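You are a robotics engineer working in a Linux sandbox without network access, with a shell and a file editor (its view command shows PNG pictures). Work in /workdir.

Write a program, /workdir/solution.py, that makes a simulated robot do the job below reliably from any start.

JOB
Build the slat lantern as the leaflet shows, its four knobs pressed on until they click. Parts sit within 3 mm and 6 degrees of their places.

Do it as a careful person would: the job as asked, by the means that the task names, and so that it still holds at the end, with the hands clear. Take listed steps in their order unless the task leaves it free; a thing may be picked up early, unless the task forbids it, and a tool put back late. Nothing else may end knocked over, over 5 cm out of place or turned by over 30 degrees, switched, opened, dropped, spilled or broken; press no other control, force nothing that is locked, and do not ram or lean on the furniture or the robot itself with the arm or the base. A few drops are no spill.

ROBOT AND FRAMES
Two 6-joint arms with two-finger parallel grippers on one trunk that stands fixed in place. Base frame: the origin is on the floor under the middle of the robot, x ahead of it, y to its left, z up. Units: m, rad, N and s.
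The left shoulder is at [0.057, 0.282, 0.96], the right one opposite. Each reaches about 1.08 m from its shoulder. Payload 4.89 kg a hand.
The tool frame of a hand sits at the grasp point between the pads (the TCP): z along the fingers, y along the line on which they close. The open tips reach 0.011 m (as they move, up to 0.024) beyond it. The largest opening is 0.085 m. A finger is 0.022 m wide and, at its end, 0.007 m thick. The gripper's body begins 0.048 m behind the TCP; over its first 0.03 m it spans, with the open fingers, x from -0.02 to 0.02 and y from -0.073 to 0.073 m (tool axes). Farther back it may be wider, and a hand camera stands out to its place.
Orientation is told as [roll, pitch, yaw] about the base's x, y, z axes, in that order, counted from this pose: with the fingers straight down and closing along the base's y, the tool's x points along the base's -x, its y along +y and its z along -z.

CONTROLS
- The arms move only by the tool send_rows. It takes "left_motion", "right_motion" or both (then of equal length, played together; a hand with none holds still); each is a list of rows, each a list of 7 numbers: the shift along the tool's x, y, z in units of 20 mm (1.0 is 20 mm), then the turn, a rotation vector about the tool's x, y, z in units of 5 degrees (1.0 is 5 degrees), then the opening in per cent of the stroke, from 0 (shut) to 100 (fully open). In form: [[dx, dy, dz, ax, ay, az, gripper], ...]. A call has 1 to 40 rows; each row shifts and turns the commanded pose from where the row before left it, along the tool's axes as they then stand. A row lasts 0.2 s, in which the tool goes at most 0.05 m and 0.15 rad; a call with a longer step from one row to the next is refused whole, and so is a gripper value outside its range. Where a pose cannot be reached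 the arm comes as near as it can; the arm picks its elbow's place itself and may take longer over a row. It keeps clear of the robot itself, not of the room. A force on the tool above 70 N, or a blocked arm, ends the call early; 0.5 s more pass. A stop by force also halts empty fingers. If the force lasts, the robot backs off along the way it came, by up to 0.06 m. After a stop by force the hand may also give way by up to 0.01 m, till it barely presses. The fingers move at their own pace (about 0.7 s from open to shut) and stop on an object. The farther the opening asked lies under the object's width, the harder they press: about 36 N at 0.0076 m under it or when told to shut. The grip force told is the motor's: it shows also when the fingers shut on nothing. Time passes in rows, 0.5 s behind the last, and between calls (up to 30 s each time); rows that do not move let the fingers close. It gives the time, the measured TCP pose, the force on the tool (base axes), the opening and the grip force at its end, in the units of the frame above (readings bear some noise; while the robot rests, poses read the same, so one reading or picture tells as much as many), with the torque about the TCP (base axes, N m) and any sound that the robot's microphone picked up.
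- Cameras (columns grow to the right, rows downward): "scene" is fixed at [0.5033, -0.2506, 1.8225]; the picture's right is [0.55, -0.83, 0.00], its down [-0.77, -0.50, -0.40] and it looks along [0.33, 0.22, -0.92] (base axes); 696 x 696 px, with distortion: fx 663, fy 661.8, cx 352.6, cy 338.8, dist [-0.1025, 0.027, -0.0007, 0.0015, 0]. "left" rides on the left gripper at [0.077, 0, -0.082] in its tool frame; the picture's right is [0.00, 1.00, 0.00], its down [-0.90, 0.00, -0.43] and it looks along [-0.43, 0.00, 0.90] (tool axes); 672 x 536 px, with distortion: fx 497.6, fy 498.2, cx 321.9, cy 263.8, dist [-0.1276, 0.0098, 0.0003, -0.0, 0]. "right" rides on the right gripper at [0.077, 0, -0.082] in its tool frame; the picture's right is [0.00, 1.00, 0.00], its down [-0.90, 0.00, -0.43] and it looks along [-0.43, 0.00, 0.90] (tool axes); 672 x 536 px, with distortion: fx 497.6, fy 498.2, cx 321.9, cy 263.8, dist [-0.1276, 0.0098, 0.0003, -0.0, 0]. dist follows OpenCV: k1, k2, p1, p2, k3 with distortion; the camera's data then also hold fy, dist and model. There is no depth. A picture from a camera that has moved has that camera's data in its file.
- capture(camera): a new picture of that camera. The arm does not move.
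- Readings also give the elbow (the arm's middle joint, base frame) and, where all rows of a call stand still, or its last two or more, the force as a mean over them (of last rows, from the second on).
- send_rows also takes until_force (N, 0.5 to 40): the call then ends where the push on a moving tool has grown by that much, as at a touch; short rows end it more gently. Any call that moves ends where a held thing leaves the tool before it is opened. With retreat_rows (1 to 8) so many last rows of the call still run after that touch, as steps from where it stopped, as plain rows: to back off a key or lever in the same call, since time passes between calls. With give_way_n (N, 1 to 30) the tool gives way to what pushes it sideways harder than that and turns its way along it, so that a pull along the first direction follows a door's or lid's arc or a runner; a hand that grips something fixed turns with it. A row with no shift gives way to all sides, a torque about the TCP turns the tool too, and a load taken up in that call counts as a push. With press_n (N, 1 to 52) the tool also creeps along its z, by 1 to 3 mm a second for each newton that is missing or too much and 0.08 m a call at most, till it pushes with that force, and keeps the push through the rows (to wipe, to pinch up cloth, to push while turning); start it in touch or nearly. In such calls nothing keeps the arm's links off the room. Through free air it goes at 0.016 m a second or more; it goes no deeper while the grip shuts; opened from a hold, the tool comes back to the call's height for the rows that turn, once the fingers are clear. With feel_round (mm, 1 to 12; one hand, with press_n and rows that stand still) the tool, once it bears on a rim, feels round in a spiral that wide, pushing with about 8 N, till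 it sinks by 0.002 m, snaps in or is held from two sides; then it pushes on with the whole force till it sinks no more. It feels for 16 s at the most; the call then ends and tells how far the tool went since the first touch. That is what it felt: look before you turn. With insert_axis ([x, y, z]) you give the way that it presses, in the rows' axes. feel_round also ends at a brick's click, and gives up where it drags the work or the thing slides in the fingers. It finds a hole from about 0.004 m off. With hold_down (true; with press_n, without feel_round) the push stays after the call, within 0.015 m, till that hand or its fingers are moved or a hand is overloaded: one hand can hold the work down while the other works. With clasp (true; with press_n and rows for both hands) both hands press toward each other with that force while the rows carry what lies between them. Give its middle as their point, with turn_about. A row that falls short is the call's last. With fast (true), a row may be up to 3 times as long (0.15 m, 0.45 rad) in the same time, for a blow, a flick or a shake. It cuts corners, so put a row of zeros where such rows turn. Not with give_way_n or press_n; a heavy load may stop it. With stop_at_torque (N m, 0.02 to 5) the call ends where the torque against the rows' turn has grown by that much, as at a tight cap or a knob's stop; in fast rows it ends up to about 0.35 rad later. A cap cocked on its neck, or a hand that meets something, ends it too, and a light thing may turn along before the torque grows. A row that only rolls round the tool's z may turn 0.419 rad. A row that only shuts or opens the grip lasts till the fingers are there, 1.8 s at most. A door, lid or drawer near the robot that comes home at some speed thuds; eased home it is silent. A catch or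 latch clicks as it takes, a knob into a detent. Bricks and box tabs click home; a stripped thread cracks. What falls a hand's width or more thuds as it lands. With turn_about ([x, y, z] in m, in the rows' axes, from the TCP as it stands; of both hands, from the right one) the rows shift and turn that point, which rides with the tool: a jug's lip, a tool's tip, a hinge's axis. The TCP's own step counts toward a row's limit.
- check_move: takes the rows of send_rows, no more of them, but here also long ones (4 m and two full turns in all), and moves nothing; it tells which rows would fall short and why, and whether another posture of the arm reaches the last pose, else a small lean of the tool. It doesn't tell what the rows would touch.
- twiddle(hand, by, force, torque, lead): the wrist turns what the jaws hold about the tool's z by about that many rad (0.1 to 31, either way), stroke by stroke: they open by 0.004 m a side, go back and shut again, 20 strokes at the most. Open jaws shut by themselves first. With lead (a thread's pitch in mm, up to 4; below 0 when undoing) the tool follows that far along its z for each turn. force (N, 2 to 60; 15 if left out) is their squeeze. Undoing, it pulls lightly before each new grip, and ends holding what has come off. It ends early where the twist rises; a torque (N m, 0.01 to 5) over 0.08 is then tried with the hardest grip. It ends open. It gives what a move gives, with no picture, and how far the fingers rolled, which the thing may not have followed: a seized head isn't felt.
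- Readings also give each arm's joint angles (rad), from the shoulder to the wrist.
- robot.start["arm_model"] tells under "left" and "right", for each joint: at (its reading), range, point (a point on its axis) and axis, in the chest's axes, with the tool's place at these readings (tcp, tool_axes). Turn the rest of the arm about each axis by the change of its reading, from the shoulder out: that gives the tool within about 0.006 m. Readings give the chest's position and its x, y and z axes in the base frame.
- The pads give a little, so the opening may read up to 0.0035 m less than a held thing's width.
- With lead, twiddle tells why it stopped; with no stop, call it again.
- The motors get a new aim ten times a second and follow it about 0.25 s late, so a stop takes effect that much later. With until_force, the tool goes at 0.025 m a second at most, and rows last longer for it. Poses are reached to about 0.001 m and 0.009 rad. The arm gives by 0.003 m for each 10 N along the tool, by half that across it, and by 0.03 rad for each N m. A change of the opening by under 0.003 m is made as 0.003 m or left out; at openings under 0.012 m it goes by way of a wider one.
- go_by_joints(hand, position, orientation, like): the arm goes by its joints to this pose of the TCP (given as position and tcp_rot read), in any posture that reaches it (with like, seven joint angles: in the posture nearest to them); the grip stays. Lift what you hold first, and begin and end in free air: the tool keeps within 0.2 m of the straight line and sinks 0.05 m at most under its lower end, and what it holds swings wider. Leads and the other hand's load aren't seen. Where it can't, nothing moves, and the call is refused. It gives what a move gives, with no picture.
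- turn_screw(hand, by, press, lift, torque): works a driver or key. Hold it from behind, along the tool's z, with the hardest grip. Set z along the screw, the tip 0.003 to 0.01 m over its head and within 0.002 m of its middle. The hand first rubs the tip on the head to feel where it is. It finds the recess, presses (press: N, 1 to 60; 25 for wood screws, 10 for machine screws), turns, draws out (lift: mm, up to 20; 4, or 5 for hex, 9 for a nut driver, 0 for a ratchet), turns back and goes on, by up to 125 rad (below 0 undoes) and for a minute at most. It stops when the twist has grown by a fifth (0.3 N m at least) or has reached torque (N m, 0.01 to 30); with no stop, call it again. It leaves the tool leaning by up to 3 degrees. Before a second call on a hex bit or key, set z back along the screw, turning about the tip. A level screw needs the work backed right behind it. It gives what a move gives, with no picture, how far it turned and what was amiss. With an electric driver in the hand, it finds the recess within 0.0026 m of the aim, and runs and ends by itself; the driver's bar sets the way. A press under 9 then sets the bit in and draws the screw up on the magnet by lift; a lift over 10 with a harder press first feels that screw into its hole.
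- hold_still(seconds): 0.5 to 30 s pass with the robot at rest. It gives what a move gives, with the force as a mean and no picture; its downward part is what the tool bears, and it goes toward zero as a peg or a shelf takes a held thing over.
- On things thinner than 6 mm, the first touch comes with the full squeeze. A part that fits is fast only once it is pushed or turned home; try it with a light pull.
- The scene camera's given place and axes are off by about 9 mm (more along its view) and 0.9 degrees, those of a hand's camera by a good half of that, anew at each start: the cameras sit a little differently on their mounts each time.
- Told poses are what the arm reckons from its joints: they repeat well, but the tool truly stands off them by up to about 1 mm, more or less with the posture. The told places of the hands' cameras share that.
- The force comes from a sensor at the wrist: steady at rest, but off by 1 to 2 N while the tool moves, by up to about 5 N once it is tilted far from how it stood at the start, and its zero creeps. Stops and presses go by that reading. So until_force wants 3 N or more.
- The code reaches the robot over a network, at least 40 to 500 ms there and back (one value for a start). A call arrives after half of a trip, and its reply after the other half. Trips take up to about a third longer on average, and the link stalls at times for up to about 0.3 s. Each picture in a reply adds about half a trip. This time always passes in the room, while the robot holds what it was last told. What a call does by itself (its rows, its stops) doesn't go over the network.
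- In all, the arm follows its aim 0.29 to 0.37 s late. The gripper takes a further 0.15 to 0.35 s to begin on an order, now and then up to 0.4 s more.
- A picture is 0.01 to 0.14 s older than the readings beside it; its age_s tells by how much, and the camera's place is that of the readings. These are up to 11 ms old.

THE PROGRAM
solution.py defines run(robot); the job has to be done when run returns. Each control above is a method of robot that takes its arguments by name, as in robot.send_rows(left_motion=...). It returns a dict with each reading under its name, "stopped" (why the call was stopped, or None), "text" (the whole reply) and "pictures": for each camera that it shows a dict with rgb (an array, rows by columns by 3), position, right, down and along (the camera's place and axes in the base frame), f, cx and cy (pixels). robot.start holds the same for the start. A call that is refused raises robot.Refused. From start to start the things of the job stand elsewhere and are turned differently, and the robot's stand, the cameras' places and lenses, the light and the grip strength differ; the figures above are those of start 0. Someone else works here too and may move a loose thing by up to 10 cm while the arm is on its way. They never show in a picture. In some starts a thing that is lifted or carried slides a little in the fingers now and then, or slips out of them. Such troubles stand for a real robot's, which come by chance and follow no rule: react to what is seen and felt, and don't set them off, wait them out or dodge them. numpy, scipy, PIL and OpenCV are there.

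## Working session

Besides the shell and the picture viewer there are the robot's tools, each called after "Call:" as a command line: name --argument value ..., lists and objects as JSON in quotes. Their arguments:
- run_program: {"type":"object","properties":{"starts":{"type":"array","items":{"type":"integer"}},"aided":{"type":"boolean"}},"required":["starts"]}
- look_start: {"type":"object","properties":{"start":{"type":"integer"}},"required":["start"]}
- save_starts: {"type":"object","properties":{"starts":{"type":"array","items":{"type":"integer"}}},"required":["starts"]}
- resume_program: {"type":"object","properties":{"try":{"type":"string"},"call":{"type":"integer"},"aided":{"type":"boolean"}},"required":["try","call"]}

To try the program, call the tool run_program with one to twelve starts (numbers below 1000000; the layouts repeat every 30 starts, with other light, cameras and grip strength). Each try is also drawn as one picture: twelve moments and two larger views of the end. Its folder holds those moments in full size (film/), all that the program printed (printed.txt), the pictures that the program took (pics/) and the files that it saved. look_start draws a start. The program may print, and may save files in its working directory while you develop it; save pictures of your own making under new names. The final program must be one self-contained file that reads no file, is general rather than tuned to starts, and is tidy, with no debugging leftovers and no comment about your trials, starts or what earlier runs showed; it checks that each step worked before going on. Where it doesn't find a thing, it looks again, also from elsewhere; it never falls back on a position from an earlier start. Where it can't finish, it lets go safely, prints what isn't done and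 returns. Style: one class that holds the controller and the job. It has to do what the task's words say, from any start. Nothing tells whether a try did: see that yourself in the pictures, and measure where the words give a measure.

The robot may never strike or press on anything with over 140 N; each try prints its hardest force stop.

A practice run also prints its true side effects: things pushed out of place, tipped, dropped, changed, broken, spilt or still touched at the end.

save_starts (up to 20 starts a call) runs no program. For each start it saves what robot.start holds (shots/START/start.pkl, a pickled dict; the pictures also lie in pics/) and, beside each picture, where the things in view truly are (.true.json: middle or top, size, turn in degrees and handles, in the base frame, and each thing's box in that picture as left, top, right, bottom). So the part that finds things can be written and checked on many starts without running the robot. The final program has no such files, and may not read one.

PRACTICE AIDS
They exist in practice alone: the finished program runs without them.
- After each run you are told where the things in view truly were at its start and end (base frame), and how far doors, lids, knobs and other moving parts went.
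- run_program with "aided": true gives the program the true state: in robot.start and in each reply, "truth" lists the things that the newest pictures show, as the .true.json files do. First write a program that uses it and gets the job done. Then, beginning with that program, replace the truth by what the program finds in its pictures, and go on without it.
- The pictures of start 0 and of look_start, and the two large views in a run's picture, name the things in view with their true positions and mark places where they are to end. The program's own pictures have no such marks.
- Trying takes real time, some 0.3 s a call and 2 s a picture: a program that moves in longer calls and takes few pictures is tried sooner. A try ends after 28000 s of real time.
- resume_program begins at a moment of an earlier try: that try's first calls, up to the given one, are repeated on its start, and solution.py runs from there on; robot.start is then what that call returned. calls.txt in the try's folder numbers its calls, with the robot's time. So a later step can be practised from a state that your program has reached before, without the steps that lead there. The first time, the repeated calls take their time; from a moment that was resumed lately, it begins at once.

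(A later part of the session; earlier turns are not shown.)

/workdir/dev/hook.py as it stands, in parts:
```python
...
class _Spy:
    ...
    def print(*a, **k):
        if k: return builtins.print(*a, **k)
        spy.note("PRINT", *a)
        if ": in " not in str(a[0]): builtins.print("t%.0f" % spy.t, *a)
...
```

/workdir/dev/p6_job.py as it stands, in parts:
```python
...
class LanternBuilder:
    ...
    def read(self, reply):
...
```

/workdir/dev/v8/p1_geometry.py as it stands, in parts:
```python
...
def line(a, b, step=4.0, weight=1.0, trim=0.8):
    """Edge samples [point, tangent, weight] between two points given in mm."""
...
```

```bash
cd /workdir/dev; cat > wrap.py <<'E'
"""Wraps the statements of a file that have lines over the limit; the syntax tree stays the same."""
import ast, io, sys, tokenize, heapq, re
LIM=120
KW={'for':1,'if':3,'else':3,'or':4,'and':5}
OPS={'+':7,'-':7,'&':7,'|':7,'*':10,'/':10,'@':10,'<':9,'>':9}
def layout(toks,indent):
    # toks: (text, space_before)
    n=len(toks); depth=[];d=0
    for t,_ in toks:
        if t in ')]}' and t: d-=1
        depth.append(d)
        if t in '([{' and t: d+=1
    def pen(i):
        if depth[i]==0 or toks[i][0] in ')]}': return None
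        t,sp=toks[i]; p=toks[i-1][0]
        if p==',':
            # not between the targets of a for
            j=i-1
            while j>=0 and depth[j]>=depth[i]:
                if depth[j]==depth[i] and toks[j][0] in('in','for','lambda',':'): 
                    if toks[j][0] in('for','lambda'): return None
                    break
                j-=1
            base=2
        elif t in KW and sp: base=KW[t]
        elif t in OPS and sp and i+1<n and toks[i+1][1] and p not in '([{,=': base=OPS[t]
        elif p in '([{' and depth[i]==1: base=22
        else: return None
        return 10+base+9*(depth[i]-1)
    heap=[(0,0,0,indent,(),())]; seen=set(); c=0
    while heap:
        cost,_,i,col,stack,lines=heapq.heappop(heap)
        if i==n: return cost,list(lines)
        if (i,col,stack) in seen: continue
        seen.add((i,col,stack))
        s=' '*col; st=list(stack); low=depth[i]; d0=depth[i]
        for j in range(i,n+1):
            if j>i:
                p=0 if j==n else pen(j)
                if p is not None:
                    extra=0.002*(LIM-len(s))**2/10*(j<n)+ (max(0,18-len(s.strip()))*0.3 if i else 0)
                    if j<n and any(depth[k]<d0 and toks[k][0] not in ')]}' for k in range(i,j)): extra+=4
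                    if j==n and any(depth[k]<d0 and toks[k][0] not in ')]}:' for k in range(i,j)): extra+=4
                    s2=list(st)
                    if j<n and toks[j-1][0] in '([{': s2[-1]=indent+4
                    ncol=s2[-1] if j<n else 0
                    if j<n and ncol==indent+4 and toks[-1][0]==':': ncol+=4
                    c+=1; heapq.heappush(heap,(cost+p+extra,c,j,ncol,tuple(s2),lines+(s,)))
            if j==n: break
            t,sp=toks[j]; s+=(' ' if sp and j>i else '')+t
            if len(s)>LIM: break
            if t in '([{': st.append(len(s))
            if t in ')]}': st.pop()
    return None
def variants(toks):
    yield 0,toks
    d=0; first=toks[0][0]; eq=None
    for i,(t,_) in enumerate(toks):
        if t in '([{': d+=1
        if t in ')]}': d-=1
        if d==0 and t in('=','+=','-=','*='): eq=i
    a,b=(1,len(toks)-1) if first in('if','elif','while') else (1,len(toks)) if first=='return' else (eq+1,len(toks)) if eq and first not in('def','for') else (None,None)
    if a: yield -5,toks[:a]+[('(',True),(toks[a][0],False)]+toks[a+1:b]+[(')',False)]+toks[b:]
def wrap(src):
    L=src.split('\n'); stmts=[];cur=[]
    for t in tokenize.generate_tokens(io.StringIO(src).readline):
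        if t.type==tokenize.NEWLINE: stmts.append(cur); cur=[]
        elif t.type in(tokenize.NL,tokenize.INDENT,tokenize.DEDENT,tokenize.ENDMARKER) or (t.type==tokenize.COMMENT and not cur): pass
        else: cur.append(t)
    for s in reversed(stmts):
        a,b=s[0].start[0]-1,s[-1].end[0]
        if max(map(len,L[a:b]))<=LIM: continue
        if len(s)==1: print('MANUAL',L[a][:90]); continue
        # a table with one entry a line is wrapped entry by entry
        chunks=[s]
        table=L[a].rstrip().endswith('{') 
        out=[]
        if table:
            chunks=[];d=0;cur=[]
            for t in s:
                if t.start[0]-1 in(a,b-1): continue
                cur.append(t)
                if t.string in '([{': d+=1
                if t.string in ')]}': d-=1
                if d==0 and t.string==',' and t.line.rstrip().endswith(',') and t.end[1]==len(t.line.rstrip()): chunks.append(cur); cur=[]
        for ch in chunks:
            lo,hi=ch[0].start[0]-1,ch[-1].end[0]
            if max(map(len,L[lo:hi]))<=LIM: out+=L[lo:hi]; continue
            ind=ch[0].start[1]
            out+=[' '*ind+t.string for t in ch if t.type==tokenize.COMMENT]; ch=[t for t in ch if t.type!=tokenize.COMMENT]
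            toks=[];k=0
            while k<len(ch):
                t=ch[k]; text=t.string; prev=ch[k-1] if k else None
                if tokenize.tok_name[t.type]=='FSTRING_START':
                    while tokenize.tok_name[ch[k].type]!='FSTRING_END': k+=1
                    text=L[t.start[0]-1][t.start[1]:ch[k].end[1]]
                toks.append((text,bool(prev) and prev.end!=t.start and prev.string not in '([{' and text not in ')]}')); k+=1
            res=[(r[0]+x+(9 if x else 0),r[1]) for x,v in variants(toks) if (r:=layout(v,ind))]
            if not res: print('MANUAL',L[lo][:90]); out+=L[lo:hi]; continue
            out+=min(res)[1]
        L[a:b]=[L[a],*out,L[b-1]] if table else out
    new='\n'.join(L); assert ast.dump(ast.parse(new))==ast.dump(ast.parse(src)); return new
if __name__=='__main__':
    src=open(sys.argv[1]).read(); open(sys.argv[2],'w').write(wrap(src))
E
cat p[1-9]_*.py > ../tmp/raw.py; python wrap.py ../tmp/raw.py ../tmp/wr.py; awk 'length>120' ../tmp/wr.py; wc -l ../tmp/wr.py; diff ../tmp/raw.py ../tmp/wr.py | grep '^>' | cut -c3- | head -130
```

```text
MANUAL         """The untried move that leaves a part easiest to grip, or else with more room and
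MANUAL         """Takes a fallen or hemmed-in part one step on: upright, a slat onto its end, to 
MANUAL         """One go at bringing a part to one of these seats; if it goes wrong, the part is 
MANUAL         """Lowers the held part from just over its seat's mouth, as far as the hand has ro
MANUAL         """Views from three sides of each of these places in turn, and last of the whole t
MANUAL         """Looks at a point from about this far beyond the fingers, with the heading turne
MANUAL     """A kind of thing. Each rest is a way in which it lies on the table, with the range o
    """A kind of thing. Each rest is a way in which it lies on the table, with the range of headings to try (degrees)."""
        """Looks at a point from about this far beyond the fingers, with the heading turned aside as far as there is room."""
        """Views from three sides of each of these places in turn, and last of the whole table, each with the region shown."""
        """Lowers the held part from just over its seat's mouth, as far as the hand has room. Tells whether it went in."""
        """One go at bringing a part to one of these seats; if it goes wrong, the part is put back. Tells whether it got there."""
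        """Takes a fallen or hemmed-in part one step on: upright, a slat onto its end, to lie more handily, or toward more room."""
        """The untried move that leaves a part easiest to grip, or else with more room and nearer. None if there is none."""
2261 ../tmp/wr.py
    return Record(pose=pose, r=samples[:, 0], z=samples[:, 2], dr=samples[:, 3],
                  dz=samples[:, 5], bends=[(circle(*bend), below, above)
                                           for bend, below, above in zip(profile[1:-1], normals, normals[1:])])
                  lathes=[Record(**{**vars(surface), "pose": p.pose @ surface.pose})
                          for p in parts for surface in p.shape.lathes],
    solids = [box(x, y, (0, 12), "walnut") for s in (-1, 1)
              for x, y in (((-75, 75), (40 * s, 75 * s)), ((40 * s, 75 * s), (-40, 40)))]
    return shape([rod(18.8, (0, 68.5), "wax"), rod(1, (68.5, 77))],
                 [circle(18.7, 68.5, weight=0.7), circle(18.7, 0.8, weight=0.5)], [lathe([(18.8, 1), (18.8, 68)], 3)])
                 [line((0, -690, 0), (0, 690, 0), 20), *[line((10, y, 0), (500, y, 0), 8) for y in (-698, 698)]],
                 ball=1)
                   box((-7.5, 7.5), (outer, spine), (tip - 40, tip - 6.5)),
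                   box((-13, 13), (face + side, spine + side * 2), (tip - 39, -55)),
        edges += [line((11, skin, tip - 32.7), (11, skin, tip - 4.8), 1),
                  line((11, outer, tip - 29.7), (11, outer, tip - 4.8), 1),
                  line((9.4, face, tip - 1.22), (9.4, outer, tip - 1.22), 0.5),
                  line((-11, face, tip - 37.66), (-11, face, tip - 4.8), 1),
                  line((-6.2, face, tip), (6.2, face, tip), 1),
                  line((-11, face, tip - 37.66), (-11, skin + side * 1.5, tip - 37.66), 0.5, trim=0.5)]
    return Record(rgb=rgb, image=cv2.GaussianBlur((rgb / 255) ** GAMMA, (0, 0), 0.6),
                  edges=edge_field(rgb), heed=np.ones(rgb.shape[:2], np.float32),
                  upright_weight=1, paints=None, focal=np.array([picture["f"], picture["fy"]]),
                  centre=np.array([picture["cx"], picture["cy"]]), dist=picture["dist"], tool=tool, mount=mount,
                  gripper=Record(shape=gripper_shape(round(width, 4)), pose=tool))
    return Record(view=view, points=rows[ok, :3],
                  weight=rows[ok, 6] * np.maximum(view.upright_weight, along[:, 0] ** 2), pixels=pixels[ok],
                  normals=np.c_[-along[:, 1], along[:, 0]])
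                rows[:, 6 * k:6 * k
                     + 6] = np.c_[in_frame, np.cross(apply(inv(job.frame), world) - state[6 * k:6 * k + 3], in_frame)]
        job.support = sum((e.weight * np.minimum(1, 3 * e.trust) * (np.abs(e.miss) < 1.0)).sum()
                          for e in job.edges) / max(job.seen, 1e-6)
        edges.points, edges.weight, edges.pixels, edges.normals = (edges.points[keep], edges.weight[keep],
                                                                   edges.pixels[keep], edges.normals[keep])
        moves.append(np.stack([pixels_of(edges.view, apply(job.frame @ screw(0.01 * job.spread * axis) @ inv(job.frame)
                                                           @ job.thing.pose, edges.points)) - edges.pixels
                               for axis in np.eye(6)]) * 100)
        pixels = pixels_of(view, np.array(list(itertools.product(np.arange(0.68, 0.97, 0.01),
                                                                 np.arange(-0.6, 0.6, 0.01), [TABLE_TOP]))))
        for patch in (tone[tuple(pixels[in_picture(view, pixels, 2), ::-1].T.astype(int))],
                      tone[::8, ::8].reshape(-1, 3)):
        paints = {
            paint: (1 / (1 + (norm((tone - np.minimum(middle, brightest)) / spread) / 2.8) ** 8)).astype(np.float32)
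            for paint, (middle, spread) in PAINTS.items()}
        view.paints = {**paints, "any post": paints["white"] + paints["walnut"],
                       "any slat": sum(paints[paint] for paint in LAYERS),
                       **{pale: np.maximum(paints[pale], paints["glare"] - paints["grey"])
                          for pale in ("white", "wax")}}
    heed = cv2.dilate(paints_of(view)[part.shape.paints[0]],
                      np.ones((7, 7), np.uint8)) if "slat" in part.name else view.heed
            corners = apply(inv(camera_of(view)) @ thing.pose @ pose,
                            np.array(list(itertools.product(*np.outer(half, (-1, 0, 1))))))
        ok[ok] = ~hidden(solids_of([t for t in [view.gripper, *others] if t is not thing]),
                         spot(camera_of(view)), points[ok], MM)
                    score += np.float32(weight) * evidence(paint, round(point[2] / cell / 2),
                                                           inside)[i:i + score.shape[0], j:j + score.shape[1]]
    options = [Record(**{**vars(thing), "pose": thing.pose @ turn(Z, k * 90 * DEG)})
               for k in range(2 if thing.name == "frame" else 4)]
        poses = np.array([shift(0.05 * x, 0.07 * y) @ leaflet.pose @ turn(Z, 10 * DEG * a) for x in steps
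                          for y in steps for a in steps])
            inner, outer = (pixels_of(view, apply(poses, rim[:, :3] + side * 8 * MM * scale * outward))
                            for side in (-1, 1))
            score = score + ((sample(paints_of(view)["paper"], inner) - sample(paints_of(view)["paper"], outer))
                             * seen).sum(1)
    cells = np.stack(np.meshgrid(*[np.arange(*span, 0.007)
                                   for span in (*zip(*region), (TABLE_TOP + 0.003, TABLE_TOP + 0.19))]), -1)
        middles = (seeds + random.normal(0, 0.012, seeds.shape)
                   - (name == "frame") * turns.apply(random.choice(probes, len(seeds))))
            score = evidence(points).mean(1) / len(views) + covered - 50 * np.maximum(TABLE_TOP - points[..., 2].min(1),
                                                                                      0)
        turning = (np.zeros(3) if level else np.array([12, 12, 0]) if part.name in ROUND
                   else np.where(extent > 0.9 * extent.max(), 12, 3))
            align(job_for(trial, views, np.r_[[3 * share] * 3, min(share, 1) * turning], trial.pose @ shift(*middle)),
                  known)
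    spots = np.array([(x, y, POST_TOP / MM + 0.3) for y in (-7.5, -6, -2, -1, 0, 1, 2, 6, 7.5)
                      for x in (7.5, 8.7, 10)]) * MM
    pitch = (np.arcsin(end[:, 2] / stretch)
             + np.arccos(np.clip((UPPER_ARM ** 2 + stretch ** 2 - FOREARM ** 2) / (2 * UPPER_ARM * stretch), -1, 1)))
                  centres=np.stack([centre for centre, _ in links], 1) + arm.shoulder,
                  radii=np.array([r for _, r in links]))
    balls = [gripper_shape(round(width, 3)).balls, carried_balls(CAMERA_MOUNT, CAMERA),
             carried_balls(arm.mount.pose, CAMERA)]
    links = (distances(solids, state.centres.reshape(-1, 3)).reshape(-1, *state.centres.shape[:2])
             - state.radii).min((0, 2), initial=ROOMY)
        tops = [] if height is None else within_reach(arm,
                                                      [raised(end, height - end[2, 3]) for end in (start, goal)], limit)
        legs = [within_reach(arm, sweep(arm, a, b), limit)
                for a, b in zip(corners, corners[1:]) if not np.allclose(a, b)]
    return Record(pose=pose, width=width * MM, opening=opening * MM, cost=abs(tilt) / 40 + 2 * snug,
                  room=(-1 if snug else 2.5) * MM)
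             *[pinch(23.5, 36, 4, tilt, yaw, rest=shift(-MM) @ LYING["knob"]) for tilt in (0, 15, 30, 45)
               for yaw in (90, 270)], *[pinch(26, 42, 3, tilt, yaw + askew, rest=shift(-MM) @ LYING["knob"])
                                        for tilt in (40, 55) for yaw in range(0, 360, 90) for askew in (-28, 28)]],
    "post": [pinch(24, 40, height, tilt, yaw, depth=4) for tilt in SLANTS for height in (80, 50)
             for yaw in (0, 90, 180, 270)],
             pinch(6, 18, 24, 0, along=-34),
             *[pinch(39, 50, 1.6, 0, along=along, rest=LYING["slat"]) for along in (-34, 34)],
             *[pinch(39, 54, 1.6 - abs(tilt) / 50, tilt, along=-20 * np.sign(tilt), rest=LYING["slat"])
               for tilt in (0, 15, -15, 30, 40, -40, -50, -60)]],
    "post": [pinch(24, 31, height, 90, yaw, depth=4, snug=True) for height in (20, 60, 100)
             for yaw in (0, 90, 180, 270)],
            room = min(room,
                       *clearance(arm, [raised(tool, share * lift) for share in (0, 0.33, 0.67, 1)], shut, solids))
                yield Record(drawn=False, point=np.r_[behind[:2], low], stroke=offset + 7 * MM * way,
                             offset=offset, gain=gain)
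SEARCH = [(0, 0)] * 2 + [r * np.array([np.cos(a), np.sin(a)]) for r in (0.8 * MM, 1.7 * MM)
                         for a in np.array([0, 3, 1, 4, 2, 5]) * 60 * DEG]
        self.left, self.right = self.arms = [Record(name=name, side=side, shoulder=np.array([0.06, 0.42 * side, 0.96]),
                                                    rest=shift(0.54, 0.42 * side, 1.12) @ DOWN,
                                                    mount=Record(pose=CAMERA_MOUNT), opening=STROKE,
                                                    load=None, pinch=None, grip=None)
                                             for name, side in (("left", 1), ("right", -1))]
        self.left_to_do = ["dish", "candle", *["corner post", "door post"] * 2,
                           *[f"{paint} slat" for paint in LAYERS] * 3, "frame", *["knob", "knob's click"] * 4]
            arm.tool = shift(*reply[f"{arm.name}_position"]) @ screw(
                np.r_[0, 0, 0, Rotation.from_euler("xyz", reply[f"{arm.name}_tcp_rot"]).as_rotvec()]) @ DOWN
        rows = [[*map(float, twist_of(inv(a) @ b) / ROW_UNITS), 0.0 if arm.load else float(100 * arm.opening / STROKE)]
                for a, b in zip(poses, poses[1:])]
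        balls, solids = (np.vstack([hand_balls(arm, width, arm.load, arm.grip) for width in widths]),
                         self.obstacles(arm.load))
            tools = np.array([shift(*point) @ pointing(yaw + swing * DEG, tilt * DEG)
                              @ shift(-0.015, 0, -distance - extra) for extra in (0, 0.05, 0.1) for tilt in TILTS])
            views.append(Record(**{**vars(focused(self.look(arm), arm.load)), "tool": view.tool,
                                   "gripper": view.gripper}))
            views.append(self.peer(arm, np.mean([spot(post.pose) for post in posts], 0) + POST_TOP * Z,
                                   0.09, aside * DEG))
            floor += [thing for thing in self.without(part, support)
                      if top_height(thing) < (balls[:, 2] - balls[:, 3]).min() + 3 * MM]
            if any(old.grip is grip and old.arm is arm and norm(old.point - spot(part.pose)) < 4 * MM
                   for old in self.missed):
            end = start and easiest(arm, grip, ends, self.entry(part, seats[0]) - seats[0].fall, *there,
```

```bash
cd /workdir/dev; diff ../tmp/raw.py ../tmp/wr.py | grep '^>' | cut -c3- | tail -n +131; cat ../tmp/mock.txt | tail -3 | cut -c1-200
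```

```text
                                    limit - grip.cost - start[0])
        points = np.array(list(itertools.product(np.arange(lo[0] + 0.05, 0.9, 0.02),
                                                 np.arange(lo[1] + 0.15, hi[1] - 0.1, 0.02), [TABLE_TOP + 0.01])))
        costs = [0.5 * norm(points - spot(part.pose))
                 + 5 * np.maximum(0.08 - room, 0) + np.where(room < 0.035, np.inf, 0)
        if seen and norm(spot(arm.grip) - spot(way.grip.pose)) < 5 * MM and angle_between(arm.grip,
                                                                                          way.grip.pose) < 5 * DEG:
            free = clearance(arm, [raised(arm.tool, e - height()) for e in ends], hand_balls(arm, arm.pinch.opening),
                             self.obstacles(arm.load)) > 3.5 * MM
        ways = [(way[0] + grip.cost, arm, poses[way[1]] @ grip.pose) for grip in GRIPS["fingertips"]
                for arm in self.arms if (way := easiest(arm, grip, poses, HOVER, *self.surroundings(part, None)))]
            if not any(norm(move.point - old.point) < 0.012 and unit(move.stroke) @ unit(old.stroke) > 0.8
                       for old in self.nudged):
                costs = [way[0] + grip.cost for grip in grips_for(part)
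                         for arm in self.arms if (way := easiest(arm, grip, poses, self.depth_of(part) + HOVER,
                                                                 *self.surroundings(part, None), 4))]
                fits[fits] = clearance(arm, ends[fits], hand_balls(arm, grip.opening),
                                       self.obstacles(*group)) > 8 * MM if fits.any() else []
        offset = self.best_offset(self.base,
                                  lambda offset: max(overreach(self.right, shift(*offset) @ corners, 0.775),
                                                     overreach(self.left, shift(*offset) @ sides, 0.775)), lane)
        lantern = Record(name="lantern", shape=shape([box((-75, 75), (-75, 75), (0, 210))], ball=0.04),
                         pose=shift(*offset) @ self.base.pose, on=None)
                costs = np.array([[getattr(self.plan(post, [socket]), "cost", 10) for post in pair]
                                  for socket in sockets])
            return shift(*middle[:2], self.base.pose[2, 3] + BASE_TOP
                         + layer * SLAT_HEIGHT) @ turn(Z, np.arctan2(along[1], along[0]))
        return seat(f"the {title} grooves", pose, POST_TOP - layer * SLAT_HEIGHT, self.base, posts,
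                    fall=0.024 if layer == 0 else 0)
        base, dish, candle, frame, post_rack, slat_rack = (self.named(name)[0]
                                                           for name in ("base", "dish", "candle", "frame", *STOCK))
        self.install(candle, seat("the dish", lambda: moved_to(base.pose, spot(dish.pose) + DISH_FLOOR * Z),
                                  16 * MM, base, [dish]))
        self.install(frame, seat("its place over the pins",
                                 lambda: base.pose @ shift(z=BASE_TOP + POST_TOP) @ turn(Z, 90 * DEG), PIN, base))
            place = seat("its place on a pin", lambda: frame.pose @ shift(*hole * MM, FRAME_TOP),
                         PIN - FRAME_TOP, base, [frame])
9: 858s cpu 8s [base -49 29] ccL40 cpR10 [post -79 -30] dpR10 [post 79 30] [slat -39 19] [slat 39 -19] kkR10 kkR10 
10: 794s cpu 7s [base -59 29] ccR20 [slat -29 19] [slat 29 -19] kkR10 kkR20 kkR20 
11: 877s cpu 8s [base -69 -50] kkL0* cpR10 [post -69 -20] dpR10 [post 69 20] [slat -69 9] [slat 69 -9] kkR10 kkR30 kkR10 
```

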